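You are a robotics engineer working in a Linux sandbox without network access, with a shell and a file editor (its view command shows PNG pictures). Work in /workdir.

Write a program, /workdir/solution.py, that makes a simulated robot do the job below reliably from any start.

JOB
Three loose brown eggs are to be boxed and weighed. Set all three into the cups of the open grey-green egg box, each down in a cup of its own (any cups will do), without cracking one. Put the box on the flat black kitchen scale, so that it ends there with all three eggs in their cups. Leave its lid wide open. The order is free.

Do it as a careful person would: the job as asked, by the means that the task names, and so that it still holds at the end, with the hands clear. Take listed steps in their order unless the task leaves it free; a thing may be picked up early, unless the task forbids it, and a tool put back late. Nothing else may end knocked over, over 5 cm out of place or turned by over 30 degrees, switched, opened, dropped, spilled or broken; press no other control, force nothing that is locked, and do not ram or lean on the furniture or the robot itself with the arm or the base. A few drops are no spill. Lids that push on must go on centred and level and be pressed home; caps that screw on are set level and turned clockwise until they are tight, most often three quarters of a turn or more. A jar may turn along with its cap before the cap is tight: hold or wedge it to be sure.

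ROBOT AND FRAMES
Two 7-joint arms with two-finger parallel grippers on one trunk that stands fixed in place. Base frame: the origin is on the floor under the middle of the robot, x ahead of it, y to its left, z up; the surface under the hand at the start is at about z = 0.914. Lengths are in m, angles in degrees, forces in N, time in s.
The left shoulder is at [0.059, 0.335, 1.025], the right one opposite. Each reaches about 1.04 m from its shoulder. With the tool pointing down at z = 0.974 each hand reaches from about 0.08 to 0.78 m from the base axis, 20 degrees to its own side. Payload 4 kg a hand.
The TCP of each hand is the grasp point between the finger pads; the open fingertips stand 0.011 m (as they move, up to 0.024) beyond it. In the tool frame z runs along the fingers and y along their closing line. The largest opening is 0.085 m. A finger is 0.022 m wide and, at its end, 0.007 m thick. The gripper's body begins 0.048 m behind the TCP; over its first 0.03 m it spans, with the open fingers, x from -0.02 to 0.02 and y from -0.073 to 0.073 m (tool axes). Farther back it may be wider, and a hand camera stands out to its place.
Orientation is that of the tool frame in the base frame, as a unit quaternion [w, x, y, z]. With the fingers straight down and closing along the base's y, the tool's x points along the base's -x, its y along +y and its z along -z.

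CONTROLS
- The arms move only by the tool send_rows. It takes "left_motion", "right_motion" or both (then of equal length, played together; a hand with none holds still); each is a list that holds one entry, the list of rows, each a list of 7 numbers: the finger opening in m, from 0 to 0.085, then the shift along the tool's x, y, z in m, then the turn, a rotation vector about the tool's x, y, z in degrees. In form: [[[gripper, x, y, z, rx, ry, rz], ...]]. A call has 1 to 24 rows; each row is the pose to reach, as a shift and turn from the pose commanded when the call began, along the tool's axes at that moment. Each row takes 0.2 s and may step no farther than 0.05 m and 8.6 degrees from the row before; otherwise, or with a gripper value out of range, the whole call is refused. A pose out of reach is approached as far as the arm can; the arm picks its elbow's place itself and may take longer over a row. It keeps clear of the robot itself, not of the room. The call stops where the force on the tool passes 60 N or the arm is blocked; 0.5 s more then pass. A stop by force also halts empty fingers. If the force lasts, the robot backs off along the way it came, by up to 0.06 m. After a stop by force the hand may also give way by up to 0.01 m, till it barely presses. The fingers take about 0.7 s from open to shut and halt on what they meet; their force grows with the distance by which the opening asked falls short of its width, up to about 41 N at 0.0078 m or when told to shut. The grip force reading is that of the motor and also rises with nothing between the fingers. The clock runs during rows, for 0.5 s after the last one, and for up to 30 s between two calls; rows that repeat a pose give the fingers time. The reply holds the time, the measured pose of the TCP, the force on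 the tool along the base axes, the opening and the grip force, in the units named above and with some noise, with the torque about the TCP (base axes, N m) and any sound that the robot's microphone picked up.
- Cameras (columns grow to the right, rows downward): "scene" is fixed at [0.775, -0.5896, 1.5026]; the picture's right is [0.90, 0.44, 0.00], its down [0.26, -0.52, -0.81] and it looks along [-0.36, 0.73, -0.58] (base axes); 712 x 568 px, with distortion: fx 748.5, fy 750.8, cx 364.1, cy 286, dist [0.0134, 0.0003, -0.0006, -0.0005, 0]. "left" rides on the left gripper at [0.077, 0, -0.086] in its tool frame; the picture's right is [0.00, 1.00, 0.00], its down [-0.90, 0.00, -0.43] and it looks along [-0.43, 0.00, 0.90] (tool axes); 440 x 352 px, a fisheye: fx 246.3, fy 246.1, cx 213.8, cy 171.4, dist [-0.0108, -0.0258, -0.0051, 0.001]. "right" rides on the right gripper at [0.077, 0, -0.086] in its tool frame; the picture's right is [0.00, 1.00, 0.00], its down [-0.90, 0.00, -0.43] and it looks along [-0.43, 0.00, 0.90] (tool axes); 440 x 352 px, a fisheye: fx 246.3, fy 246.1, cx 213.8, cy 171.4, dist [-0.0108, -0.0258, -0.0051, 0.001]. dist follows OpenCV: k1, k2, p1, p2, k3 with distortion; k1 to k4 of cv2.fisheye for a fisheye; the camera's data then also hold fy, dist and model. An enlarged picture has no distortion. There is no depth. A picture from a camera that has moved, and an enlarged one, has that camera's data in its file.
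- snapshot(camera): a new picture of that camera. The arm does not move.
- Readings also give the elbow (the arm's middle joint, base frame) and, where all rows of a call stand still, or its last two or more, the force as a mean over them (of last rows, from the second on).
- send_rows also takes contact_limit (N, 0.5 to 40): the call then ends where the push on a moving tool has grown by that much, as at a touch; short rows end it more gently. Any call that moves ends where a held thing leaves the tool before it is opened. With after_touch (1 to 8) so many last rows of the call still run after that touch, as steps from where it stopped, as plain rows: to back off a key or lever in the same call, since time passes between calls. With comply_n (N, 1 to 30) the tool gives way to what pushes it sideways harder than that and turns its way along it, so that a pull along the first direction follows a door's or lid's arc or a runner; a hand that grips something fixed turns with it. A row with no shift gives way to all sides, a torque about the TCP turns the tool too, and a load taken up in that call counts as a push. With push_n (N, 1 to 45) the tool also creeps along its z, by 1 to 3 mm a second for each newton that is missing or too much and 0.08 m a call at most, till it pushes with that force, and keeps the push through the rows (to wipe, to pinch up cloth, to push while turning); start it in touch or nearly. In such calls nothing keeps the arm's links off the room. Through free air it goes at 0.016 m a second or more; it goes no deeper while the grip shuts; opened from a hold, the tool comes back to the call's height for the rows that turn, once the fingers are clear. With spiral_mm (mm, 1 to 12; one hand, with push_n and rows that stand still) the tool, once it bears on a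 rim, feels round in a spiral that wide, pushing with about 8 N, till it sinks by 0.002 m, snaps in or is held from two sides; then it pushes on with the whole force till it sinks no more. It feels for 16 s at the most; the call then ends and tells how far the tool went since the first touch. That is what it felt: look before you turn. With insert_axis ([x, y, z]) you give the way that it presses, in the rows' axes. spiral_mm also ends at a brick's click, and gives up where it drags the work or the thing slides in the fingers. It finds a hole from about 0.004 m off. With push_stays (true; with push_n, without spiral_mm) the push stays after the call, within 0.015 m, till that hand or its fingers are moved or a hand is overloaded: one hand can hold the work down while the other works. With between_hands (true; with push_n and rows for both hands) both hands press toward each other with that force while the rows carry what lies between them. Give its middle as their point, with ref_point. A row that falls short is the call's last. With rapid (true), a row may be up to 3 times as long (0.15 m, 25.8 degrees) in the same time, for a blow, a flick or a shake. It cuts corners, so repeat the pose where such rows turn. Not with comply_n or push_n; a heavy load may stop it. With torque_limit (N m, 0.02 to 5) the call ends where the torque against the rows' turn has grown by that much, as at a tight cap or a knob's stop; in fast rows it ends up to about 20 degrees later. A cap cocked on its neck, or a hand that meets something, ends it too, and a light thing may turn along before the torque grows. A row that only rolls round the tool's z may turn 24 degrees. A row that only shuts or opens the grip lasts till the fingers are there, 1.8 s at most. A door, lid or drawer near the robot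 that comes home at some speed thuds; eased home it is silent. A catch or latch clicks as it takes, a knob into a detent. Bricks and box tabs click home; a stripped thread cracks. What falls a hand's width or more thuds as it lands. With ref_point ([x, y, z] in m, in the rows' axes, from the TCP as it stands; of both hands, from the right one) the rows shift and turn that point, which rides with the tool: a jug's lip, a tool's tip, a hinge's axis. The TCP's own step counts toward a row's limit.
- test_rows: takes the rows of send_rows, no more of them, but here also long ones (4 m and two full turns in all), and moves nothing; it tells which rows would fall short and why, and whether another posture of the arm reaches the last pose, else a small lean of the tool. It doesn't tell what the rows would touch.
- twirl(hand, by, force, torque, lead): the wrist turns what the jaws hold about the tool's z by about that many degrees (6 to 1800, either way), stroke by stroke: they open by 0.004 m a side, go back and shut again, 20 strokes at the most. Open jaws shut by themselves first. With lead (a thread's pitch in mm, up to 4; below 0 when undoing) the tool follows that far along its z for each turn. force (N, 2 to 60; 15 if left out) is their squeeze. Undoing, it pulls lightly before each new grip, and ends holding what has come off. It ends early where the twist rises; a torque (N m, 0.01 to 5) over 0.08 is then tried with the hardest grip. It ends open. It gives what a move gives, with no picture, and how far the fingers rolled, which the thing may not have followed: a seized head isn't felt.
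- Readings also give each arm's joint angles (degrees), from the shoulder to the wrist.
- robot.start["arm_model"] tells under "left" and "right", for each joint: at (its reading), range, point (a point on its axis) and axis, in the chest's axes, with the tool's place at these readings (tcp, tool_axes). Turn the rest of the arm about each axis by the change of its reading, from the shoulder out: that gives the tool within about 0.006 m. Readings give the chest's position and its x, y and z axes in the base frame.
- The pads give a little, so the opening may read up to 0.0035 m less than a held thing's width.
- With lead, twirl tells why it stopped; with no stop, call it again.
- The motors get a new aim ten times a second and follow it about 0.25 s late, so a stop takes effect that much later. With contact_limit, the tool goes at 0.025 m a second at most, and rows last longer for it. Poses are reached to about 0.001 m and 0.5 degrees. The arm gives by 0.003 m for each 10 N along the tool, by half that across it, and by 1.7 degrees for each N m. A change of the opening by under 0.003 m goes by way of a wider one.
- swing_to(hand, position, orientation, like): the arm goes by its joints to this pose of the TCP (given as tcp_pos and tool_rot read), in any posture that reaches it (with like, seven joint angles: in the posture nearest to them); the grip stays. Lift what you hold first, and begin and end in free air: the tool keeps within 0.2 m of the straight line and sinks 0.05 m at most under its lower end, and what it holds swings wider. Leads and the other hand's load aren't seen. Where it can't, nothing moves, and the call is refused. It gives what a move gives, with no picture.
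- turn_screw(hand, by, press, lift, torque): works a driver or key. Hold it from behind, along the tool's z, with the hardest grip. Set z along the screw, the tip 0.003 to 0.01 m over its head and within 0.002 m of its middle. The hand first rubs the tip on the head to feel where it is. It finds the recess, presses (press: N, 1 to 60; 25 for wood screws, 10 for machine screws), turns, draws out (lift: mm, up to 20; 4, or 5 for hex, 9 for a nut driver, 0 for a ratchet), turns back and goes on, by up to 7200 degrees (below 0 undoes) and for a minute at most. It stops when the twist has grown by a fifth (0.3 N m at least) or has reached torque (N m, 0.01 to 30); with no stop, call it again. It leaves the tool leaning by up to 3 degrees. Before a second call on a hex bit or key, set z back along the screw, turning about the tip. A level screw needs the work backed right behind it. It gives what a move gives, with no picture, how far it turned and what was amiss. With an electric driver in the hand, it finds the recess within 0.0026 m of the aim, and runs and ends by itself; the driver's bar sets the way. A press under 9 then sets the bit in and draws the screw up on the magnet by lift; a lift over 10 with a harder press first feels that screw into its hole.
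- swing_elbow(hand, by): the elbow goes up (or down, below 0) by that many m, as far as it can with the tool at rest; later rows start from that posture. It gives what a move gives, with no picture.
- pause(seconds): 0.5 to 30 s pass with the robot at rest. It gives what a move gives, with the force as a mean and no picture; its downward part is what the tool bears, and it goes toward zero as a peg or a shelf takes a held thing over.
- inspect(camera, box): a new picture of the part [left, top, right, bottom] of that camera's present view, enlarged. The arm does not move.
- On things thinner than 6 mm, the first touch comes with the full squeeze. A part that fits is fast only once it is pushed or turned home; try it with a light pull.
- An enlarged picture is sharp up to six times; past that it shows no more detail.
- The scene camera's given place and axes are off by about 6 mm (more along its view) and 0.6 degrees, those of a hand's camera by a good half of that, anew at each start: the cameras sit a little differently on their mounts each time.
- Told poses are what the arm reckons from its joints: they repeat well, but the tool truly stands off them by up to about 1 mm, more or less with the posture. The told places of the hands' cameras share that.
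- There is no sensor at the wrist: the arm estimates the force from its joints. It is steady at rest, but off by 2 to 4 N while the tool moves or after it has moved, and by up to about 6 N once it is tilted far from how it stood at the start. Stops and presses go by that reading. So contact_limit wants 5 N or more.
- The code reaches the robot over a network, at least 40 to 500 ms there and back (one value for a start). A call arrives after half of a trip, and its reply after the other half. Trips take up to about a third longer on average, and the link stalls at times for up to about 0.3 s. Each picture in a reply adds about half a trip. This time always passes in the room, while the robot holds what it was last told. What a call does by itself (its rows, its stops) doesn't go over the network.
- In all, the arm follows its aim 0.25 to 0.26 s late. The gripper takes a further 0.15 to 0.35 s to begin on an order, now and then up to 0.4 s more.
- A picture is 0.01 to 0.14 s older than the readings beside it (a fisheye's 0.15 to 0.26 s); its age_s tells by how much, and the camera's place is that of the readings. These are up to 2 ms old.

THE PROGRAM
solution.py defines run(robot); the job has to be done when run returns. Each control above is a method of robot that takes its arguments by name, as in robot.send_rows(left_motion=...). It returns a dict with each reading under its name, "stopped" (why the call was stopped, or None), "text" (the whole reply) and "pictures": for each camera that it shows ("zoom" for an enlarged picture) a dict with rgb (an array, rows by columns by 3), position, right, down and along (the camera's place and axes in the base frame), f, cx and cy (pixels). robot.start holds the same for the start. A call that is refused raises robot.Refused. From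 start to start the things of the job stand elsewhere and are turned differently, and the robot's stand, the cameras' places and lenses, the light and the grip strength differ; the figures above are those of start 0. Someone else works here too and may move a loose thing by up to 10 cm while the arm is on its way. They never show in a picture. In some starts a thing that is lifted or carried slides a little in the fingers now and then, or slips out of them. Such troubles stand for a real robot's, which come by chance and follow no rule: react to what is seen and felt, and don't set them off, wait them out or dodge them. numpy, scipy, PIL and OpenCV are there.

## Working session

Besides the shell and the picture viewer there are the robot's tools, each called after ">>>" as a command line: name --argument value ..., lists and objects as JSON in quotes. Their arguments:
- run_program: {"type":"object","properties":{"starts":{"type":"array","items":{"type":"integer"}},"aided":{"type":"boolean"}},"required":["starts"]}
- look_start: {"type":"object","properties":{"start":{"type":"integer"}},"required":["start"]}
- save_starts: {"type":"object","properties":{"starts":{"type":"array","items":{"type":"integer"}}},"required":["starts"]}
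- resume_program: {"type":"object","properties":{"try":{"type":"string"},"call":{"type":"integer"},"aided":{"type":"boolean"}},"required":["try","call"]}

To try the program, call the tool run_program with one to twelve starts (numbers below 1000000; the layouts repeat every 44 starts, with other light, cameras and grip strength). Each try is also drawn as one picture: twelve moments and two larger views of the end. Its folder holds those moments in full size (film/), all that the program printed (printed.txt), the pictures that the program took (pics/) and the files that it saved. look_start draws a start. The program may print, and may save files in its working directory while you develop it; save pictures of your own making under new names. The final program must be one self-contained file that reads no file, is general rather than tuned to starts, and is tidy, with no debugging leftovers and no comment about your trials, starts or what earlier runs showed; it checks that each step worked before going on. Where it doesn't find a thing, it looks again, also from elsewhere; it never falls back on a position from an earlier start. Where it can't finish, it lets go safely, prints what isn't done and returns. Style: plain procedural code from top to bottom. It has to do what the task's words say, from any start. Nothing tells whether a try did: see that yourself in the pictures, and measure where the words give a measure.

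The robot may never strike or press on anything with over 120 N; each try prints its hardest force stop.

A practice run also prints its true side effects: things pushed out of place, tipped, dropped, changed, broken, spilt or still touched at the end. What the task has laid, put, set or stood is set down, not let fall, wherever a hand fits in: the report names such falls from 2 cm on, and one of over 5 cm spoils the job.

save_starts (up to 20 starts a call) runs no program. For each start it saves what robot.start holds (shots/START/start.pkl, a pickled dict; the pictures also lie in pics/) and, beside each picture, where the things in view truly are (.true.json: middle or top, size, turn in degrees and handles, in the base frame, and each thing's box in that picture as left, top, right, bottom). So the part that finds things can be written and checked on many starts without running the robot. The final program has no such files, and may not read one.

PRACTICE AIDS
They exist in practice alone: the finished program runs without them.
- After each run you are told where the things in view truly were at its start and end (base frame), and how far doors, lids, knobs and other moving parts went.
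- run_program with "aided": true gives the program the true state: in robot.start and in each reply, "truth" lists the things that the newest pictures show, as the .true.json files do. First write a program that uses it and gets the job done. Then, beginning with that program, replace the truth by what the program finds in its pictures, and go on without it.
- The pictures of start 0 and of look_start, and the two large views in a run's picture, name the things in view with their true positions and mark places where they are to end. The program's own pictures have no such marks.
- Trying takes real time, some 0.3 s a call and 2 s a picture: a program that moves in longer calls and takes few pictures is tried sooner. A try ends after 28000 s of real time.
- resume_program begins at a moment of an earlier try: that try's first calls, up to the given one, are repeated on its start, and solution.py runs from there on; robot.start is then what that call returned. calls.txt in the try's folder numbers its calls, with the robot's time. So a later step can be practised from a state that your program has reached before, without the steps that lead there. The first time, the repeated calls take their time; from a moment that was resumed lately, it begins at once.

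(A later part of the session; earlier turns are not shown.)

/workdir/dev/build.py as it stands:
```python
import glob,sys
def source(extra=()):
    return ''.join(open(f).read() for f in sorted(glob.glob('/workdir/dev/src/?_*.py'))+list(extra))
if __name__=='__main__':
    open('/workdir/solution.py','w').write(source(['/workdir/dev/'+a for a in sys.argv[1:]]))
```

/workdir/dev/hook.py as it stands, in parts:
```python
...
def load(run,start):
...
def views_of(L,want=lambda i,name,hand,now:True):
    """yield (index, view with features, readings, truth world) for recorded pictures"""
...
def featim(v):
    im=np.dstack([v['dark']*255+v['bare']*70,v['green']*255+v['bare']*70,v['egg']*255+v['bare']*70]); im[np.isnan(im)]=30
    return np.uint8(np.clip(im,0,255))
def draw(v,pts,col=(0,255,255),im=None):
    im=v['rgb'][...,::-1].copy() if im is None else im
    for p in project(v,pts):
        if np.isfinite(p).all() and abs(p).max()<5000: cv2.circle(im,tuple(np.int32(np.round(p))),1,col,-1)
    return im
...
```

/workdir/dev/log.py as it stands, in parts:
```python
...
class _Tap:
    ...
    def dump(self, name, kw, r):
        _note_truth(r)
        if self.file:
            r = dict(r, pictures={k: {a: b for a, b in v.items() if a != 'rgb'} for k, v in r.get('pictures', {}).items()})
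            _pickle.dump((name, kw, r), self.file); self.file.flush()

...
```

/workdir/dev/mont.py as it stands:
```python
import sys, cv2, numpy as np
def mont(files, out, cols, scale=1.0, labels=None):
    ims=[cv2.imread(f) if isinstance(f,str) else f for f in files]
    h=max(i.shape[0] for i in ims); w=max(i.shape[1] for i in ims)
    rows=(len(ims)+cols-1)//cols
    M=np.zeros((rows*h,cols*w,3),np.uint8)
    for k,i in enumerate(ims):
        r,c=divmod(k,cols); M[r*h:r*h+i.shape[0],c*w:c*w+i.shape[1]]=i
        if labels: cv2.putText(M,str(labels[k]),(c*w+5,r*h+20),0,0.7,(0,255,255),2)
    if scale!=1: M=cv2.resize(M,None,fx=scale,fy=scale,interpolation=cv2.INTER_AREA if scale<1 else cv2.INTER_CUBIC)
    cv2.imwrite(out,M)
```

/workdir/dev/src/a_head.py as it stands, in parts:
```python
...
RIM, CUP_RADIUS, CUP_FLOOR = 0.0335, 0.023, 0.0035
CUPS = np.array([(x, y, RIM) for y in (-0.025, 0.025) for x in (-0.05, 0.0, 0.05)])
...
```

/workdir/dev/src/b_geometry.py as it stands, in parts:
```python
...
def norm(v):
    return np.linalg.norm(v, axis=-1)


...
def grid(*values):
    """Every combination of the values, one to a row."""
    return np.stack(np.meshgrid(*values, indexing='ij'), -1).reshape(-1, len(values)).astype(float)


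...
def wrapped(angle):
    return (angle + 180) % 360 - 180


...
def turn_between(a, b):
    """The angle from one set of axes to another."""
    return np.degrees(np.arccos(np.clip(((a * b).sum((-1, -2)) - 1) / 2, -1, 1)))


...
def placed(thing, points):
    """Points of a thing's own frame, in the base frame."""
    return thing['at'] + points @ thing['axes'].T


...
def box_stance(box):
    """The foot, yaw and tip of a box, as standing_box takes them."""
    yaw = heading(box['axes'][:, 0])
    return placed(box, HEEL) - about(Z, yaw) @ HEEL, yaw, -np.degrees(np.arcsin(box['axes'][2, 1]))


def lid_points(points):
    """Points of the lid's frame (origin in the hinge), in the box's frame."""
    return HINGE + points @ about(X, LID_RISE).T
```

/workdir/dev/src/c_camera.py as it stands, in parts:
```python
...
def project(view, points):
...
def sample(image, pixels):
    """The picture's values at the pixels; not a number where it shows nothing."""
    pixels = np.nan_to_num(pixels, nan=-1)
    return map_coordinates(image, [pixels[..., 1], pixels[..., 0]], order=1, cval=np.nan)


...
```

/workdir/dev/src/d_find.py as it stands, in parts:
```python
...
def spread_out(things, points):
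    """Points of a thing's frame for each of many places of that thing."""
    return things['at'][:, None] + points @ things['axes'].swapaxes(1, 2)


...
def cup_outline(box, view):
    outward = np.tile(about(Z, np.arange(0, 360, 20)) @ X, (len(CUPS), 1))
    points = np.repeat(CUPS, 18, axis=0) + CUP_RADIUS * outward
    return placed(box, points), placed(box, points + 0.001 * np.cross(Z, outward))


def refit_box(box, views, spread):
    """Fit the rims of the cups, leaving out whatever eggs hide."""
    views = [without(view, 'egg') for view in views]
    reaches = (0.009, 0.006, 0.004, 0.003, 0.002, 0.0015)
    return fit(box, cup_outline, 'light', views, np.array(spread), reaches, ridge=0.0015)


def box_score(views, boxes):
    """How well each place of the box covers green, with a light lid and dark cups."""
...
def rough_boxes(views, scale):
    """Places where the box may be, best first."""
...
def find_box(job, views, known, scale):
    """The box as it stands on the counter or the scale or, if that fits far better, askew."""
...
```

```bash
cd /workdir/dev; ls ../runs/038_start83 ../runs/038_start83/pics | head -70; head -30 $(find ../runs/038_start83 -name log.txt) | cut -c1-220; cat replay.py | head -60; cat ed.py
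```

```text
../runs/038_start83:
calls.txt
film
film.png
log.pkl
log.txt
pics
printed.txt
solution.py

../runs/038_start83/pics:
131_zoom.json
131_zoom.png
136_left.json
136_left.png
137_zoom.json
137_zoom.png
138_right.json
138_right.png
139_zoom.json
139_zoom.png
140_zoom.json
140_zoom.png
141_zoom.json
141_zoom.png
142_zoom.json
142_zoom.png
143_zoom.json
143_zoom.png
145_zoom.json
145_zoom.png
146_zoom.json
146_zoom.png
147_zoom.json
147_zoom.png
148_zoom.json
148_zoom.png
149_zoom.json
149_zoom.png
150_zoom.json
150_zoom.png
151_zoom.json
151_zoom.png
152_zoom.json
152_zoom.png
153_zoom.json
153_zoom.png
154_zoom.json
154_zoom.png
155_zoom.json
155_zoom.png
156_zoom.json
156_zoom.png
157_zoom.json
157_zoom.png
158_zoom.json
158_zoom.png
159_zoom.json
159_zoom.png
160_zoom.json
160_zoom.png
162_zoom.json
162_zoom.png
163_zoom.json
163_zoom.png
164_zoom.json
164_zoom.png
165_zoom.json
165_zoom.png
166_zoom.json
[62 263s] survey (14s) None 
     scale [0.711, 0.229, 0.914] y-1 m0.91 err[6, -2, 0]
     box None
     egg [0.728, 0.288, 0.954] ax[0.6, 0.8, -0.1] m0.54 err[14, 11, -9] 78d cup None
     egg [0.735, 0.172, 0.956] ax[-0.2, 0.0, 1.0] m0.67 err[7, 1, -2] 11d cup None
     egg [0.798, 0.193, 0.951] ax[0.6, -0.8, -0.2] m0.67 err[35, -5, -24] 60d cup None
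[116 316s] survey (11s) None 
     scale [0.711, 0.229, 0.914] y-1 m0.91 err[6, -2, 0]
     box [0.736, 0.224, 0.914] y-59 t-0 m0.55 err[13, -2, -18] y-0 t-0
     egg [0.742, 0.167, 0.953] ax[-0.0, 0.0, -1.0] m0.99 err[15, -4, -15] 13d cup 2
     egg [0.733, 0.284, 0.953] ax[-0.0, -0.0, -1.0] m0.98 err[16, 2, -15] 24d cup 3
     egg [0.786, 0.192, 0.956] ax[-0.0, -0.0, -1.0] m0.93 err[20, -2, -24] 63d cup 5
     egg [0.728, 0.288, 0.954] ax[0.6, 0.8, -0.1] m0.54 err[14, 11, -9] 78d cup None
     egg [0.735, 0.172, 0.956] ax[-0.2, 0.0, 1.0] m0.67 err[7, 1, -2] 11d cup None
[116 316s] next_plan (1s) egg left final=False cost 3.4 grip [0.73, 0.29, 0.97, 9.85, 1.71, 236.0] place [0.45, -0.04, 0.95, -0.03, -10.0, 136.0] cup None
[119 324s] look_at_egg (0s) [0.718, 0.28, 0.956] ax[0.0, 0.1, 1.0] m0.96 err[1, -2, 0] 23d
[122 332s]    STOP stopped in row 7 (left hand): the force on the tool changed by as much
[122 332s] drive (0s) short [-0.0, -0.0, 0.019, -0.316, -0.238, -0.248]
[123 333s]    STOP stopped in row 3 (left hand): the force on the tool changed by as much
[123 333s] drive (0s) short [-0.0, 0.0, 0.018, -0.144, -0.016, 0.115]
[123 333s] lower (0s) False off [-0.2, 0.0, 18.5] gap 59.6 F 0.9 w [-1.3, 1.0, 3.4]
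[123 333s] take_egg (1s) None
[125 337s] free_hand (0s) !!
[162 377s] survey (6s) None 
     scale [0.711, 0.229, 0.914] y-1 m0.91 err[6, -2, 0]
     box [0.73, 0.223, 0.925] y-60 t-1 m0.53 err[6, -3, -8] y-1 t-1
     egg [0.725, 0.283, 0.96] ax[0.0, -0.0, -1.0] m0.61 err[8, 0, -8] 22d cup 3
     egg [0.718, 0.28, 0.956] ax[0.0, 0.1, 1.0] m0.96 err[1, -2, 0] 23d cup None
     egg [0.735, 0.172, 0.956] ax[-0.2, 0.0, 1.0] m0.67 err[7, 1, -2] 11d cup 2
[162 377s] next_plan (1s) egg left final=True cost 5.5 grip [0.72, 0.28, 0.97, 6.67, -7.45, 34.9] place [0.68, 0.25, 0.98, 4.23, 2.48, 30.38] cup 0
"""python replay.py 012 : replays the recorded replies of a try against the present source, as far as the calls agree in kind."""
import sys,glob,pickle,cv2
from build import source
def load(n):
    d=glob.glob(f'/workdir/runs/{int(n):03d}_*')[0]; f=open(glob.glob(d+'/**/log.pkl',recursive=True)[0],'rb'); L=[]
    while True:
        try: L.append(pickle.load(f))
        except EOFError: break
    files=[f for f in sorted(glob.glob(d+'/pics/*.png'))]
    for name,kw,r in L:
        for k in sorted(r['pictures']):
            f=files.pop(0); assert f.endswith(k+'.png'),(f,k)
            r['pictures'][k]['rgb']=cv2.imread(f)[...,::-1].copy(); r['pictures'][k]['file']=f
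    return L
class Diverged(BaseException): pass
class Replay:
    replay=True
    class Refused(Exception): pass
    def __init__(s,L): s.L=L; s.start=L[0][2]; s.i=0
    def __getattr__(s,name):
        def call(**kw):
            s.i+=1
            if s.i>=len(s.L) or s.L[s.i][0]!=name: raise Diverged(f'{s.i} {name}')
            return s.L[s.i][2]
        return call
if __name__=='__main__':
    G={}; exec(source(['/workdir/dev/log.py']),G)
    G['run'](Replay(load(sys.argv[1])))
def rep(f,*pairs):
    p='/workdir/dev/src/'+f if not f.startswith('/') else f; s=open(p).read()
    for a,b in zip(pairs[::2],pairs[1::2]):
        assert s.count(a)==1,(f,s.count(a),a[:60])
        s=s.replace(a,b)
    open(p,'w').write(s)
def redef(f,name,new):
    """replace a whole top-level function"""
    import re
    p='/workdir/dev/src/'+f; s=open(p).read()
    m=re.search(r'^def '+name+r'\(.*?(?=^def |^# ------|\Z)',s,re.S|re.M); assert m,name
    tail=m.group(0)[len(m.group(0).rstrip('\n')):]
    s=s[:m.start()]+(new.strip('\n')+tail if new else '')+s[m.end():]
    open(p,'w').write(s)
```

```bash
cd /workdir/dev; ls ../runs/038_start83/pics/*.png | sort -V | head -24 | xargs -n1 basename | tr '\n' ' '; ls -d ../runs/01[5-8]_* | tr '\n' ' '; python - <<'E'
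import pickle
f=open('/workdir/runs/038_start83/log.pkl','rb'); L=[]
while True:
    try: L.append(pickle.load(f))
    except EOFError: break
print([(i,n,kw.get('camera','')) for i,(n,kw,r) in enumerate(L[:64])])
E
```

```text
131_zoom.png 136_left.png 137_zoom.png 138_right.png 139_zoom.png 140_zoom.png 141_zoom.png 142_zoom.png 143_zoom.png 145_zoom.png 146_zoom.png 147_zoom.png 148_zoom.png 149_zoom.png 150_zoom.png 151_zoom.png 152_zoom.png 153_zoom.png 154_zoom.png 155_zoom.png 156_zoom.png 157_zoom.png 158_zoom.png 159_zoom.png ../runs/015_start56 ../runs/015_start57 ../runs/015_start58 ../runs/015_start59 ../runs/015_start60 ../runs/015_start61 ../runs/015_start62 ../runs/015_start63 ../runs/015_start64 ../runs/015_start65 ../runs/015_start66 ../runs/015_start67 ../runs/016_start58 ../runs/017_start68 ../runs/017_start69 ../runs/017_start70 ../runs/017_start71 ../runs/017_start72 ../runs/017_start73 ../runs/017_start74 ../runs/017_start75 ../runs/017_start76 ../runs/017_start77 ../runs/017_start78 ../runs/017_start79 ../runs/018_start80 ../runs/018_start81 ../runs/018_start82 ../runs/018_start83 ../runs/018_start84 ../runs/018_start85 ../runs/018_start86 ../runs/018_start87 [(0, 'start', ''), (1, 'pause', ''), (2, 'send_rows', ''), (3, 'send_rows', ''), (4, 'snapshot', 'left'), (5, 'inspect', 'left'), (6, 'snapshot', 'right'), (7, 'inspect', 'right'), (8, 'inspect', 'left'), (9, 'inspect', 'right'), (10, 'inspect', 'left'), (11, 'inspect', 'right'), (12, 'inspect', 'left'), (13, 'inspect', 'right'), (14, 'inspect', 'left'), (15, 'inspect', 'right'), (16, 'inspect', 'left'), (17, 'inspect', 'right'), (18, 'inspect', 'left'), (19, 'inspect', 'right'), (20, 'inspect', 'left'), (21, 'inspect', 'right'), (22, 'inspect', 'right'), (23, 'inspect', 'left'), (24, 'inspect',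 'right'), (25, 'inspect', 'left'), (26, 'inspect', 'right'), (27, 'inspect', 'left'), (28, 'inspect', 'right'), (29, 'inspect', 'left'), (30, 'inspect', 'right'), (31, 'inspect', 'left'), (32, 'inspect', 'right'), (33, 'send_rows', ''), (34, 'send_rows', ''), (35, 'snapshot', 'left'), (36, 'snapshot', 'right'), (37, 'inspect', 'left'), (38, 'inspect', 'right'), (39, 'inspect', 'right'), (40, 'inspect', 'right'), (41, 'inspect', 'right'), (42, 'inspect', 'right'), (43, 'inspect', 'right'), (44, 'inspect', 'left'), (45, 'inspect', 'right'), (46, 'inspect', 'right'), (47, 'inspect', 'right'), (48, 'inspect', 'left'), (49, 'inspect', 'left'), (50, 'inspect', 'right'), (51, 'inspect', 'left'), (52, 'inspect', 'right'), (53, 'send_rows', ''), (54, 'send_rows', ''), (55, 'snapshot', 'left'), (56, 'snapshot', 'right'), (57, 'inspect', 'left'), (58, 'inspect', 'left'), (59, 'inspect', 'left'), (60, 'inspect', 'left'), (61, 'send_rows', ''), (62, 'send_rows', ''), (63, 'snapshot', 'left')]
```

```bash
cd /workdir/dev; cat > fullbox.py <<'E'
"""offline: find the box in every survey of logged runs without a known box"""
from hook import *
import hook,os,sys,pickle
def surveys(L):
    V=list(views_of(L)); out=[]
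    for k,(i,v,now,w) in enumerate(V):
        if 'model' in v and v['hand']=='left' and k+1<len(V) and any('model' in u[1] and u[1]['hand']=='right' and u[0]<=i+2 for u in V[k+1:k+3]) and abs(now['left_tcp_pos'][2]-1.3)<0.01:
            kr=[j for j in (k+1,k+2) if 'model' in V[j][1] and V[j][1]['hand']=='right'][0]
            rest=[u for u in V[kr+1:kr+4] if 'model' not in u[1]]
            if i<8: rest=rest[1:]
            rest=rest[:2]
            if len(rest)==2 and rest[0][1]['hand']==rest[1][1]['hand']: rest=rest[:1]
            out.append((i,[v,V[kr][1]],[u[1] for u in rest],w if w['box'] and w['scale'] else V[kr][3]))
    return out
if __name__=='__main__':
    S={}
    for run,starts in ((15,range(56,68)),(17,range(68,80)),(18,range(80,88))):
        for s in starts:
            L=load(run,s); su=surveys(L)
            keep=lambda v:{k:(np.float16(x) if k in('egg','green','dark','bare','cool') else x) for k,x in v.items()}
            S[s]=[(i,[keep(v) for v in vs],[keep(v) for v in zs],w) for i,vs,zs,w in su[-2:]]
            print(s,[i for i,*_ in su],flush=True)
    pickle.dump(S,open('/tmp/fullbox.pkl','wb'))
E
OMP_NUM_THREADS=1 python fullbox.py | tr '\n' ';'
```

```text
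56 [5, 34, 55, 77, 100, 123, 145, 170, 223];57 [5, 34, 56, 79, 101];58 [5, 54, 78, 100, 122, 145];59 [5, 34, 58, 80, 104, 128];60 [5, 35, 59, 83, 105];61 [5, 23, 44, 66, 90, 115, 139];62 [5, 34, 55, 77, 99, 121, 143];63 [5, 33, 55, 79, 101];64 [5, 34, 56, 79, 101];65 [5, 34, 55, 77, 100, 122];66 [5, 34, 56, 78, 100];67 [5, 34, 57, 80, 105, 129];68 [5, 34, 55, 78, 100, 123, 148];69 [5, 34, 56, 78, 100, 123];70 [5, 34, 56, 78, 101, 125];71 [5, 36, 57, 81, 105, 127];72 [5, 34, 56, 78, 101, 123, 146];73 [5, 24, 45, 67, 89, 112];74 [5, 60, 83, 105, 128, 151];75 [5, 34, 56, 80, 106];76 [5, 34, 56, 78, 100, 123];77 [5, 34, 58, 82, 105];78 [5, 33, 55, 77, 99, 122];79 [5, 34, 56, 78, 101, 123];80 [5, 34, 53, 77, 100, 122];81 [5, 33, 55, 79, 102, 124];82 [5, 49, 68, 90];83 [5, 34, 56, 79, 102];84 [5, 34, 55, 76, 98, 120, 144, 168];85 [5, 34, 57, 82, 108, 130];86 [5, 24, 51, 72, 98, 122, 144, 166, 189];87 [5, 35, 57, 79, 95, 117, 141];
```

```bash
cd /workdir/dev; cat > fullbox2.py <<'E'
from hook import *
import hook,sys
S=pickle.load(open('/tmp/fullbox.pkl','rb'))
up=lambda v:{k:(np.float32(x) if k in('egg','green','dark','bare','cool') else x) for k,x in v.items()}
def err(b,t):
    if not b: return 'None'
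    f,y,tip=box_stance(b); g,z,tt=box_stance(t)
    return f"{np.round(1000*(f-g)).astype(int).tolist()} y{wrapped(y-z):.0f} t{tip-tt:.0f} m{b.get('match',0):.2f}"
def good(b,t):
    return bool(b) and norm(placed(b,RIM*Z)-placed(t,RIM*Z))<0.012 and turn_between(b['axes'],t['axes'])<8
if __name__=='__main__':
  for s in (map(int,sys.argv[1:]) if sys.argv[1:] else S):
    for i,vs,zs,w in S[s]:
        vs=[up(v) for v in vs]; zs=[up(v) for v in zs]
        hook.close_ups=lambda job,views,c,r: zs or views
        b=hook.find_box(None,vs,None,w['scale'])
        if good(b,w['box']) and not sys.argv[1:]: print(f"{s}:{b['match']:.2f}",end=' ',flush=True); continue
        print('\n',s,i,'got',err(b,w['box']),'true score',box_score(vs,dict(at=w['box']['at'][None],axes=w['box']['axes'][None]))[0].round(2),'refit',err(refit_box(w['box'],zs,(0.01,0.01,0,0,0,6)),w['box']))
        for r in rough_boxes(vs,w['scale']): print('     rough',err(r,w['box']),box_score(vs,dict(at=r['at'][None],axes=r['axes'][None]))[0].round(2),'->',err(refit_box(r,zs,(0.01,0.01,0,0,0,6)),w['box']))
E
OMP_NUM_THREADS=1 python fullbox2.py
```

```text
 56 170 got None true score 0.97 refit [0, -2, 0] y-1 t0 m0.61
     rough [38, 6, -18] y6 t16 m0.00 0.99 -> [35, 3, -18] y9 t16 m0.23
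     rough [40, -10, -18] y17 t0 m0.00 0.96 -> [37, -12, -18] y16 t0 m0.18
     rough [38, -13, 0] y9 t16 m0.00 0.95 -> [36, -10, 0] y8 t16 m0.20
     rough [151, 33, 0] y-141 t0 m0.00 0.91 -> [151, 36, 0] y-142 t0 m0.03

 56 223 got None true score 0.98 refit [0, -2, 0] y-1 t0 m0.60
     rough [44, -16, -18] y20 t16 m0.00 0.98 -> [45, -19, -18] y19 t16 m0.20
     rough [41, 10, -18] y2 t0 m0.00 0.96 -> [41, 8, -18] y1 t0 m0.19
     rough [38, -10, 0] y9 t16 m0.00 0.95 -> [36, -11, 0] y8 t16 m0.17
     rough [148, 33, 0] y-141 t0 m0.00 0.92 -> [147, 37, 0] y-140 t0 m0.03
57:0.77 57:0.78 
 58 122 got None true score 0.97 refit [-2, 1, 0] y-0 t0 m0.60
     rough [25, 6, -18] y6 t16 m0.00 1.04 -> [25, 4, -18] y6 t16 m0.21
     rough [13, 5, 0] y3 t16 m0.00 1.03 -> [11, 10, 0] y1 t16 m0.23
     rough [13, 20, -18] y-5 t0 m0.00 1.02 -> [16, 17, -18] y-4 t0 m0.20
     rough [15, -11, 0] y6 t0 m0.00 1.0 -> [13, -8, 0] y6 t0 m0.21

 58 145 got None true score 0.95 refit [-4, 1, 0] y-0 t0 m0.63
     rough [32, 5, -18] y10 t16 m0.00 0.99 -> [33, 3, -18] y10 t16 m0.20
     rough [27, 4, -18] y6 t0 m0.00 0.98 -> [30, 2, -18] y4 t0 m0.19
     rough [29, -5, 0] y10 t16 m0.00 0.96 -> [34, -9, 0] y11 t16 m0.17
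     rough [29, -2, 0] y10 t0 m0.00 0.93 -> [25, 0, 0] y12 t0 m0.19

 59 104 got None true score 0.96 refit [-1, -2, 0] y1 t0 m0.76
     rough [-6, 7, -18] y-15 t16 m0.00 0.96 -> [-5, 2, -18] y-13 t16 m0.20
     rough [-16, 3, 0] y-8 t0 m0.00 0.96 -> [-11, 2, 0] y-7 t0 m0.20
     rough [14, 2, -18] y0 t0 m0.00 0.94 -> [18, 1, -18] y1 t0 m0.25
     rough [-22, 5, 0] y-19 t16 m0.00 0.93 -> [-16, 4, 0] y-20 t16 m0.20

 59 128 got None true score 0.92 refit [-1, -2, 0] y0 t0 m0.80
     rough [-15, 23, -18] y-20 t16 m0.00 0.9 -> [-12, 25, -18] y-18 t16 m0.20
     rough [-6, 21, -18] y-8 t0 m0.00 0.9 -> [-5, 19, -18] y-8 t0 m0.19
     rough [-18, 21, 0] y-24 t16 m0.00 0.85 -> [-17, 22, 0] y-24 t16 m0.21
     rough [-15, 18, 0] y-8 t0 m0.00 0.85 -> [-12, 18, 0] y-10 t0 m0.16
60:0.70 60:0.74 61:0.50 
 61 139 got None true score 0.95 refit [-1, -3, 0] y1 t0 m0.81
     rough [27, 7, -18] y7 t16 m0.00 0.96 -> [27, 3, -18] y7 t16 m0.28
     rough [26, 7, -18] y4 t0 m0.00 0.95 -> [22, 9, -18] y3 t0 m0.30
     rough [29, -18, 0] y19 t16 m0.00 0.94 -> [30, -15, 0] y20 t16 m0.24
     rough [158, 41, 0] y-142 t0 m0.00 0.91 -> [157, 39, 0] y-141 t0 m0.02

 62 121 got None true score 0.98 refit [-1, -2, 0] y0 t0 m0.80
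     rough [22, -17, 0] y19 t16 m0.00 1.06 -> [18, -18, 0] y20 t16 m0.23
     rough [30, 3, -18] y11 t16 m0.00 1.04 -> [31, 1, -18] y12 t16 m0.22
     rough [23, 12, -18] y4 t0 m0.00 1.01 -> [24, 11, -18] y4 t0 m0.27
     rough [14, -14, 0] y11 t0 m0.00 1.01 -> [12, -8, 0] y10 t0 m0.24

 62 143 got None true score 0.96 refit [0, -1, 0] y-1 t0 m0.87
     rough [29, 3, -18] y10 t16 m0.00 1.0 -> [33, 4, -18] y10 t16 m0.22
     rough [32, -20, 0] y22 t16 m0.00 0.98 -> [29, -21, 0] y22 t16 m0.20
     rough [30, -7, -18] y14 t0 m0.00 0.98 -> [24, -9, -18] y15 t0 m0.27
     rough [31, -17, 0] y18 t0 m0.00 0.92 -> [33, -14, 0] y20 t0 m0.17

 63 79 got None true score 0.98 refit [-2, -1, 0] y-0 t0 m0.80
     rough [25, 7, -18] y6 t0 m0.00 1.01 -> [22, 5, -18] y5 t0 m0.21
     rough [27, 11, -18] y10 t16 m0.00 0.97 -> [31, 15, -18] y9 t16 m0.26
     rough [26, 13, 0] y2 t16 m0.00 0.97 -> [23, 13, 0] y2 t16 m0.22
     rough [27, 1, 0] y10 t0 m0.00 0.93 -> [22, 0, 0] y9 t0 m0.16

 63 101 got None true score 0.94 refit [-2, -1, 0] y-0 t0 m0.83
     rough [25, 7, -18] y6 t0 m0.00 0.96 -> [16, 3, -18] y5 t0 m0.28
     rough [23, 13, 0] y2 t16 m0.00 0.95 -> [22, 14, 0] y2 t16 m0.23
     rough [27, 11, -18] y10 t16 m0.00 0.94 -> [26, 12, -18] y10 t16 m0.26
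     rough [151, 80, 0] y174 t0 m0.00 0.91 -> [149, 74, 0] y174 t0 m0.01

 64 79 got None true score 0.93 refit [-1, -2, 0] y-0 t0 m0.79
     rough [22, -13, 0] y14 t16 m0.00 1.0 -> [22, -11, 0] y14 t16 m0.20
     rough [31, 6, -18] y10 t16 m0.00 1.0 -> [35, 2, -18] y12 t16 m0.22
     rough [8, -10, 0] y6 t0 m0.00 0.97 -> [13, -7, 0] y5 t0 m0.27
     rough [25, 25, -18] y-16 t0 m0.00 0.97 -> [24, 21, -18] y-15 t0 m0.22

 64 101 got None true score 0.9 refit [1, -1, 0] y-0 t0 m0.79
     rough [162, 32, 0] y-158 t0 m0.00 0.94 -> [162, 32, 0] y-160 t0 m0.04
     rough [34, 16, -18] y6 t16 m0.00 0.93 -> [33, 13, -18] y7 t16 m0.12
     rough [180, 54, -18] y-155 t0 m0.00 0.91 -> [178, 52, -18] y-156 t0 m0.02
     rough [35, -13, 0] y14 t16 m0.00 0.89 -> [35, -9, 0] y11 t16 m0.15

 65 100 got None true score 1.01 refit [-4, -2, 0] y-0 t0 m0.80
     rough [38, -13, -18] y22 t16 m0.00 0.99 -> [41, -15, -18] y21 t16 m0.24
     rough [32, 9, -18] y6 t0 m0.00 0.97 -> [28, 5, -18] y7 t0 m0.25
     rough [33, -10, 0] y14 t16 m0.00 0.94 -> [33, -11, 0] y14 t16 m0.19
     rough [152, 41, 0] y-136 t0 m0.00 0.93 -> [151, 39, 0] y-138 t0 m0.04

 65 122 got None true score 0.97 refit [-3, -2, 0] y-1 t0 m0.82
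     rough [33, -9, -18] y14 t16 m0.00 0.99 -> [33, -3, -18] y14 t16 m0.26
     rough [34, -9, -18] y18 t0 m0.00 0.95 -> [36, -5, -18] y18 t0 m0.21
     rough [33, -15, 0] y14 t16 m0.00 0.95 -> [33, -14, 0] y12 t16 m0.19
     rough [155, 34, 0] y-140 t0 m0.00 0.92 -> [156, 34, 0] y-142 t0 m0.04

 66 78 got None true score 1.0 refit [-1, -3, 0] y0 t0 m0.78
     rough [26, -17, 0] y18 t16 m0.00 1.04 -> [23, -21, 0] y20 t16 m0.20
     rough [33, 5, -18] y6 t16 m0.00 1.04 -> [33, 3, -18] y8 t16 m0.20
     rough [23, 22, -18] y-5 t0 m0.00 1.01 -> [23, 15, -18] y-4 t0 m0.31
     rough [25, -14, 0] y14 t0 m0.00 0.95 -> [28, -15, 0] y15 t0 m0.18

 66 100 got None true score 0.98 refit [0, -2, 0] y0 t0 m0.81
     rough [39, 2, -18] y6 t16 m0.00 0.99 -> [44, -4, -18] y4 t16 m0.19
     rough [40, -8, -18] y14 t0 m0.00 0.95 -> [34, -8, -18] y13 t0 m0.20
     rough [39, -5, 0] y10 t16 m0.00 0.93 -> [35, -9, 0] y9 t16 m0.15
     rough [166, 30, 0] y-147 t0 m0.00 0.91 -> [170, 32, 0] y-147 t0 m0.01
67:0.49 
 67 129 got None true score 0.96 refit [1, 2, 0] y0 t0 m0.78
     rough [27, -20, -18] y21 t16 m0.00 0.99 -> [29, -20, -18] y19 t16 m0.23
     rough [27, -16, -18] y13 t0 m0.00 0.97 -> [24, -17, -18] y13 t0 m0.25
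     rough [23, -20, 0] y17 t16 m0.00 0.97 -> [24, -16, 0] y16 t16 m0.20
     rough [23, -16, 0] y13 t0 m0.00 0.92 -> [20, -16, 0] y13 t0 m0.17

 68 123 got None true score 1.02 refit [-2, -2, 0] y-0 t0 m0.77
     rough [8, -18, 0] y18 t16 m0.00 1.05 -> [7, -16, 0] y20 t16 m0.23
     rough [14, -11, -18] y22 t16 m0.00 1.05 -> [14, -13, -18] y23 t16 m0.20
     rough [14, -11, -18] y10 t0 m0.00 1.05 -> [13, -8, -18] y10 t0 m0.23
     rough [5, -11, 0] y6 t0 m0.00 1.03 -> [5, -4, 0] y6 t0 m0.38

 68 148 got None true score 0.96 refit [-1, 0, 0] y1 t0 m0.78
     rough [24, -18, -18] y19 t16 m0.00 0.98 -> [23, -15, -18] y19 t16 m0.24
     rough [25, 8, -18] y4 t0 m0.00 0.96 -> [22, 7, -18] y4 t0 m0.34
     rough [24, -18, 0] y19 t16 m0.00 0.95 -> [28, -15, 0] y19 t16 m0.17
     rough [158, 1, 0] y-139 t0 m0.00 0.9 -> [157, -1, 0] y-140 t0 m0.04

 69 100 got None true score 1.0 refit [0, -2, 0] y0 t0 m0.76
     rough [31, 28, -18] y-5 t0 m0.00 0.99 -> [30, 28, -18] y-3 t0 m0.23
     rough [31, 28, -18] y-5 t16 m0.00 0.96 -> [30, 29, -18] y-5 t16 m0.22
     rough [12, -1048, -18] y115 t0 m0.00 0.77 -> [12, -1048, -18] y115 t0 m0.00
     rough [-17, -993, -18] y-121 t16 m0.00 0.74 -> [-17, -993, -18] y-121 t16 m0.00

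 69 123 got None true score 0.95 refit [1, 0, 0] y0 t0 m0.74
     rough [36, 34, -18] y-5 t16 m0.00 0.96 -> [43, 31, -18] y-2 t16 m0.23
     rough [168, 125, -18] y-170 t0 m0.00 0.96 -> [164, 124, -18] y-167 t0 m0.06
     rough [12, -1047, -18] y115 t0 m0.00 0.78 -> [12, -1047, -18] y115 t0 m0.00
     rough [23, -1032, -18] y153 t16 m0.00 0.74 -> [23, -1032, -18] y153 t16 m0.00
70:0.72 
 70 125 got None true score 0.96 refit [-1, 0, 0] y-0 t0 m0.72
     rough [23, 3, -18] y11 t16 m0.00 0.96 -> [22, 2, -18] y11 t16 m0.27
     rough [25, 16, -18] y0 t0 m0.00 0.94 -> [21, 14, -18] y-0 t0 m0.33
     rough [27, -23, 0] y19 t16 m0.00 0.93 -> [29, -23, 0] y18 t16 m0.19
     rough [151, 9, 0] y-139 t0 m0.00 0.91 -> [146, 12, 0] y-139 t0 m0.02

 71 105 got None true score 0.97 refit [-2, -1, 0] y0 t0 m0.78
     rough [21, -15, 0] y18 t16 m0.00 1.04 -> [15, -17, 0] y18 t16 m0.23
     rough [32, 8, -18] y10 t16 m0.00 1.03 -> [32, 4, -18] y11 t16 m0.22
     rough [25, 14, -18] y3 t0 m0.00 0.99 -> [27, 13, -18] y0 t0 m0.33
     rough [19, -9, 0] y10 t0 m0.00 0.95 -> [13, -6, 0] y9 t0 m0.25

 71 127 got None true score 0.92 refit [-3, -1, 0] y0 t0 m0.74
     rough [190, 45, -18] y-166 t0 m0.00 0.92 -> [194, 43, -18] y-169 t0 m0.03
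     rough [45, 0, -18] y14 t16 m0.00 0.91 -> [42, -3, -18] y14 t16 m0.18
     rough [5, -1052, -18] y138 t0 m0.00 0.74 -> [5, -1052, -18] y138 t0 m0.00
     rough [-53, -1007, -18] y-31 t16 m0.00 0.73 -> [-53, -1007, -18] y-31 t16 m0.00

 72 123 got None true score 0.97 refit [-5, -1, 0] y0 t0 m0.64
     rough [27, 9, -18] y4 t16 m0.00 1.02 -> [22, 10, -18] y4 t16 m0.25
     rough [12, 25, -18] y-8 t0 m0.00 1.02 -> [14, 19, -18] y-8 t0 m0.27
     rough [14, 3, 0] y4 t16 m0.00 1.01 -> [17, 11, 0] y3 t16 m0.22
     rough [16, -6, 0] y8 t0 m0.00 0.97 -> [16, -3, 0] y10 t0 m0.20

 72 146 got None true score 0.94 refit [-4, -1, 0] y-0 t0 m0.69
     rough [32, 11, -18] y4 t0 m0.00 0.98 -> [29, 12, -18] y3 t0 m0.21
     rough [29, 8, -18] y4 t16 m0.00 0.97 -> [31, 15, -18] y2 t16 m0.22
     rough [29, 8, 0] y4 t16 m0.00 0.94 -> [23, 9, 0] y6 t16 m0.21
     rough [141, 84, 0] y176 t0 m0.00 0.92 -> [139, 84, 0] y175 t0 m0.03

 73 89 got None true score 1.0 refit [-2, -1, 0] y-0 t0 m0.80
     rough [25, 30, -18] y-8 t0 m0.00 1.01 -> [28, 31, -18] y-7 t0 m0.17
     rough [23, 33, -18] y-15 t16 m0.00 0.97 -> [26, 26, -18] y-15 t16 m0.19
     rough [11, -1059, -18] y120 t0 m0.00 0.79 -> [11, -1059, -18] y120 t0 m0.00
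     rough [-17, -965, -18] y-116 t16 m0.00 0.79 -> [-17, -965, -18] y-116 t16 m0.00

 73 112 got None true score 0.94 refit [-2, -1, 0] y-0 t0 m0.81
     rough [33, 11, -18] y4 t0 m0.00 0.96 -> [35, 9, -18] y4 t0 m0.17
     rough [33, 33, -18] y-4 t16 m0.00 0.95 -> [34, 30, -18] y-2 t16 m0.17
     rough [-26, -965, -18] y-113 t16 m0.00 0.82 -> [-26, -965, -18] y-113 t16 m0.00
     rough [7, -1059, -18] y120 t0 m0.00 0.8 -> [7, -1059, -18] y120 t0 m0.00

 74 128 got None true score 0.95 refit [-1, -2, 0] y0 t0 m0.57
     rough [20, -13, 0] y11 t16 m0.00 1.0 -> [23, -14, 0] y11 t16 m0.19
     rough [13, 24, -18] y-4 t0 m0.00 1.0 -> [18, 23, -18] y-2 t0 m0.23
     rough [31, 9, -18] y8 t16 m0.00 1.0 -> [30, 4, -18] y8 t16 m0.18
     rough [15, -11, 0] y8 t0 m0.00 0.98 -> [16, -12, 0] y7 t0 m0.19

 74 151 got None true score 0.93 refit [-1, -2, 0] y-0 t0 m0.57
     rough [30, 11, -18] y8 t16 m0.00 0.97 -> [34, 18, -18] y7 t16 m0.20
     rough [27, 1, -18] y8 t0 m0.00 0.96 -> [21, -2, -18] y9 t0 m0.20
     rough [31, -7, 0] y15 t16 m0.00 0.94 -> [34, -10, 0] y15 t16 m0.18
     rough [27, 1, 0] y8 t0 m0.00 0.9 -> [29, 2, 0] y8 t0 m0.15

 75 80 got None true score 0.99 refit [-1, 0, 0] y0 t0 m0.74
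     rough [3, 8, -18] y8 t0 m0.00 1.02 -> [6, 9, -18] y7 t0 m0.20
     rough [-11, -10, 0] y4 t0 m0.00 1.01 -> [-12, -9, 0] y4 t0 m0.23
     rough [-6, 10, -18] y15 t16 m0.00 0.98 -> [-2, 15, -18] y14 t16 m0.22
     rough [-5, -5, 0] y19 t16 m0.00 0.98 -> [-7, -7, 0] y18 t16 m0.20
75:0.76 
 76 100 got None true score 0.99 refit [-3, -1, 0] y0 t0 m0.82
     rough [20, 16, -18] y0 t0 m0.00 1.01 -> [19, 13, -18] y-0 t0 m0.25
     rough [11, 5, -18] y-8 t16 m0.00 0.98 -> [15, 5, -18] y-8 t16 m0.19
     rough [18, -3, 0] y8 t0 m0.00 0.97 -> [15, -4, 0] y7 t0 m0.16
     rough [16, 6, 0] y4 t16 m0.00 0.97 -> [11, 10, 0] y3 t16 m0.27

 76 123 got None true score 0.94 refit [-2, 0, 0] y0 t0 m0.84
     rough [19, 14, -18] y0 t0 m0.00 0.98 -> [19, 12, -18] y0 t0 m0.27
     rough [30, 33, -18] y-4 t16 m0.00 0.94 -> [33, 35, -18] y-1 t16 m0.18
     rough [15, 26, 0] y-11 t16 m0.00 0.94 -> [17, 29, 0] y-11 t16 m0.18
     rough [132, 92, 0] y-169 t0 m0.00 0.92 -> [130, 94, 0] y-168 t0 m0.03
77:0.76 
 77 105 got None true score 0.94 refit [1, -1, 0] y-0 t0 m0.81
     rough [14, 18, -18] y0 t0 m0.00 0.95 -> [11, 14, -18] y0 t0 m0.38
     rough [4, 12, -18] y-11 t16 m0.00 0.95 -> [4, 9, -18] y-10 t16 m0.25
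     rough [-6, 12, 0] y-11 t16 m0.00 0.94 -> [-5, 10, 0] y-10 t16 m0.27
     rough [-12, 12, 0] y-8 t0 m0.00 0.92 -> [-3, 6, 0] y-6 t0 m0.28

 78 99 got None true score 0.97 refit [-4, -2, 0] y1 t0 m0.79
     rough [20, 14, -18] y4 t16 m0.00 1.02 -> [22, 13, -18] y4 t16 m0.23
     rough [16, 7, 0] y4 t16 m0.00 1.01 -> [15, 12, 0] y4 t16 m0.21
     rough [10, 23, -18] y-4 t0 m0.00 1.0 -> [10, 21, -18] y-1 t0 m0.29
     rough [15, -12, 0] y8 t0 m0.00 0.99 -> [12, -13, 0] y8 t0 m0.18

 78 122 got None true score 0.93 refit [-3, -2, 0] y0 t0 m0.81
     rough [22, 12, -18] y4 t16 m0.00 0.97 -> [21, 13, -18] y5 t16 m0.25
     rough [31, 15, -18] y4 t0 m0.00 0.97 -> [39, 18, -18] y4 t0 m0.19
     rough [26, -9, 0] y11 t16 m0.00 0.96 -> [29, -5, 0] y11 t16 m0.17
     rough [22, 12, 0] y4 t0 m0.00 0.92 -> [20, 11, 0] y3 t0 m0.20
79:0.75 79:0.79 
 80 100 got None true score 1.03 refit [-3, 0, 0] y-1 t0 m0.79
     rough [32, 13, -18] y4 t0 m0.00 0.99 -> [29, 13, -18] y3 t0 m0.27
     rough [35, 28, -18] y-4 t16 m0.00 0.97 -> [39, 27, -18] y-2 t16 m0.23
     rough [32, 10, 0] y4 t16 m0.00 0.94 -> [30, 10, 0] y3 t16 m0.19
     rough [149, 97, 0] y-172 t0 m0.00 0.92 -> [148, 98, 0] y-173 t0 m0.04

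 80 122 got None true score 0.98 refit [-1, 0, 0] y-0 t0 m0.79
     rough [39, 36, -18] y-8 t16 m0.00 0.95 -> [42, 34, -18] y-8 t16 m0.19
     rough [161, 114, -18] y-169 t0 m0.00 0.94 -> [161, 115, -18] y-166 t0 m0.05
81:0.73 
 81 124 got None true score 0.92 refit [1, -3, 0] y0 t0 m0.55
     rough [27, 14, -18] y5 t16 m0.00 0.94 -> [19, 11, -18] y5 t16 m0.18
     rough [24, 27, -18] y-10 t0 m0.00 0.93 -> [23, 30, -18] y-11 t0 m0.23
     rough [23, -5, 0] y12 t16 m0.00 0.93 -> [21, -11, 0] y10 t16 m0.19
     rough [21, -2, 0] y1 t0 m0.00 0.9 -> [13, 0, 0] y1 t0 m0.29
82:0.83 82:0.84 
 83 79 got None true score 0.99 refit [-1, -3, 0] y-1 t0 m0.82
     rough [25, 9, -18] y3 t0 m0.00 1.0 -> [25, 9, -18] y3 t0 m0.20
     rough [27, 6, -18] y6 t16 m0.00 0.95 -> [28, 11, -18] y6 t16 m0.27
     rough [25, 9, 0] y3 t16 m0.00 0.95 -> [25, 12, 0] y1 t16 m0.21
     rough [27, 0, 0] y6 t0 m0.00 0.93 -> [20, -3, 0] y6 t0 m0.20

 83 102 got None true score 0.96 refit [-1, -3, 0] y-0 t0 m0.83
     rough [155, 120, -18] y-166 t0 m0.00 0.92 -> [156, 119, -18] y-162 t0 m0.04
     rough [34, 36, -18] y-8 t16 m0.00 0.89 -> [36, 34, -18] y-7 t16 m0.17
     rough [8, -1056, -18] y119 t0 m0.00 0.75 -> [8, -1056, -18] y119 t0 m0.00
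     rough [-105, -978, -18] y-68 t16 m0.00 0.71 -> [-105, -978, -18] y-68 t16 m0.00
84:0.69 84:0.49 
 85 108 got None true score 0.95 refit [-2, -2, 0] y-0 t0 m0.81
     rough [174, 81, -18] y-166 t0 m0.00 0.95 -> [173, 81, -18] y-165 t0 m0.03
     rough [45, 8, -18] y14 t16 m0.00 0.92 -> [42, 13, -18] y13 t16 m0.22
     rough [-37, -967, -18] y-95 t16 m0.00 0.87 -> [-37, -967, -18] y-95 t16 m0.00
     rough [-30, -1068, -18] y85 t0 m0.00 0.85 -> [-30, -1068, -18] y85 t0 m0.00

 85 130 got None true score 0.91 refit [-1, -2, 0] y-0 t0 m0.78
     rough [174, 81, -18] y-166 t0 m0.00 0.94 -> [173, 81, -18] y-168 t0 m0.03
     rough [45, 5, -18] y14 t16 m0.00 0.92 -> [42, 10, -18] y14 t16 m0.22
     rough [-49, -988, -18] y-87 t16 m0.00 0.9 -> [-49, -988, -18] y-87 t16 m0.00
     rough [-27, -1064, -18] y89 t0 m0.00 0.87 -> [-27, -1064, -18] y89 t0 m0.00

 86 166 got None true score 0.97 refit [-1, -3, 0] y-1 t0 m0.61
     rough [15, 20, -18] y-5 t0 m0.00 1.03 -> [16, 22, -18] y-4 t0 m0.24
     rough [15, 5, -18] y3 t16 m0.00 1.02 -> [18, 3, -18] y2 t16 m0.25
     rough [22, -13, 0] y10 t16 m0.00 1.02 -> [22, -7, 0] y11 t16 m0.19
     rough [10, -2, 0] y-1 t0 m0.00 1.01 -> [12, -3, 0] y-1 t0 m0.31

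 86 189 got None true score 0.96 refit [-1, -2, 0] y-1 t0 m0.62
     rough [24, -2, -18] y6 t0 m0.00 1.0 -> [17, -2, -18] y6 t0 m0.31
     rough [30, 7, -18] y6 t16 m0.00 1.0 -> [33, 14, -18] y7 t16 m0.25
     rough [22, 3, 0] y3 t16 m0.00 0.98 -> [23, 8, 0] y4 t16 m0.19
     rough [29, -11, 0] y10 t0 m0.00 0.96 -> [28, -10, 0] y11 t0 m0.22
87:0.74 87:0.48 
```

```bash
cd /workdir/dev; cat > fullbox3.py <<'E'
from fullbox2 import *
import hook,time
def box_score1(views, boxes):
    cups = (CUPS[:, None] + grid((-0.011, 0.011), (-0.011, 0.011), (-0.002,))).reshape(-1, 3)
    lid = lid_points(grid((-0.064, -0.022, 0.022, 0.064), (0.014, 0.04, 0.066, 0.092), (0,)))
    bases = np.vstack([CUPS - 0.029 * Z, lid_points(grid((-0.058, 0.058), (0.02, 0.086), (-0.032,)))])
    points = spread_out(boxes, np.vstack([cups, lid, bases]))
    score = 0
    for view in views:
        pixels = project(view, points)
        green, egg, light = (sample(view[feature], pixels) for feature in ('green', 'egg', 'light'))
        light = np.ma.masked_invalid(np.where(egg > 0.3, np.nan, light))
        contrast = (light[:, len(cups):-len(bases)].mean(1) - light[:, :len(cups)].mean(1)).filled(0)
        egg[:, len(cups):len(cups)+len(lid)] *= W
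        score += np.nan_to_num(np.maximum(green, 0.9 * egg), nan=0.6).mean(1) + 0.3 * np.clip(contrast, -1, 1)
    return score / len(views)
W=float(sys.argv[1]); hook.box_score=box_score1
n=0;bad=[]
for s in list(S)[int(sys.argv[2])::2]:
    for i,vs,zs,w in S[s]:
        vs=[up(v) for v in vs]; zs=[up(v) for v in zs]
        hook.close_ups=lambda job,views,c,r: zs or views
        b=hook.find_box(None,vs,None,w['scale']); n+=1
        if not good(b,w['box']): bad.append((s,i,err(b,w['box']),err(hook.rough_boxes(vs,w['scale'])[0],w['box'])))
print(W,n,len(bad)); print(*bad[:6],sep='\n')
E
export OMP_NUM_THREADS=1; python fullbox3.py 0 0 & python fullbox3.py 1 0; wait
python - <<'E'
from fullbox2 import *
ims=[]
for s in (56,64,83):
    i,vs,zs,w=S[s][-1]
    for z in zs[:2]:
        z=up(z); a=cv2.resize(draw(z,cup_outline(w['box'],z)[0]),(330,330)); b=cv2.resize(featim(z),(330,330)); ims.append(np.vstack([a,b]))
cv2.imwrite('a.png',np.hstack(ims))
E
```

```text
0.0 32 22
(56, 170, 'None', '[38, 6, -18] y6 t16 m0.00')
(56, 223, 'None', '[38, 0, -18] y9 t16 m0.00')
(58, 122, 'None', '[8, 14, -18] y-1 t16 m0.00')
(58, 145, 'None', '[27, 4, -18] y6 t0 m0.00')
(62, 121, 'None', '[22, -17, 0] y19 t16 m0.00')
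(62, 143, 'None', '[28, 3, -18] y-5 t0 m0.00')
1.0 32 22
(56, 170, 'None', '[38, 6, -18] y6 t16 m0.00')
(56, 223, 'None', '[39, 0, -18] y13 t16 m0.00')
(58, 122, 'None', '[8, 14, -18] y-1 t16 m0.00')
(58, 145, 'None', '[27, 4, -18] y6 t0 m0.00')
(62, 121, 'None', '[22, -17, 0] y19 t16 m0.00')
(62, 143, 'None', '[28, 3, -18] y-5 t0 m0.00')
```

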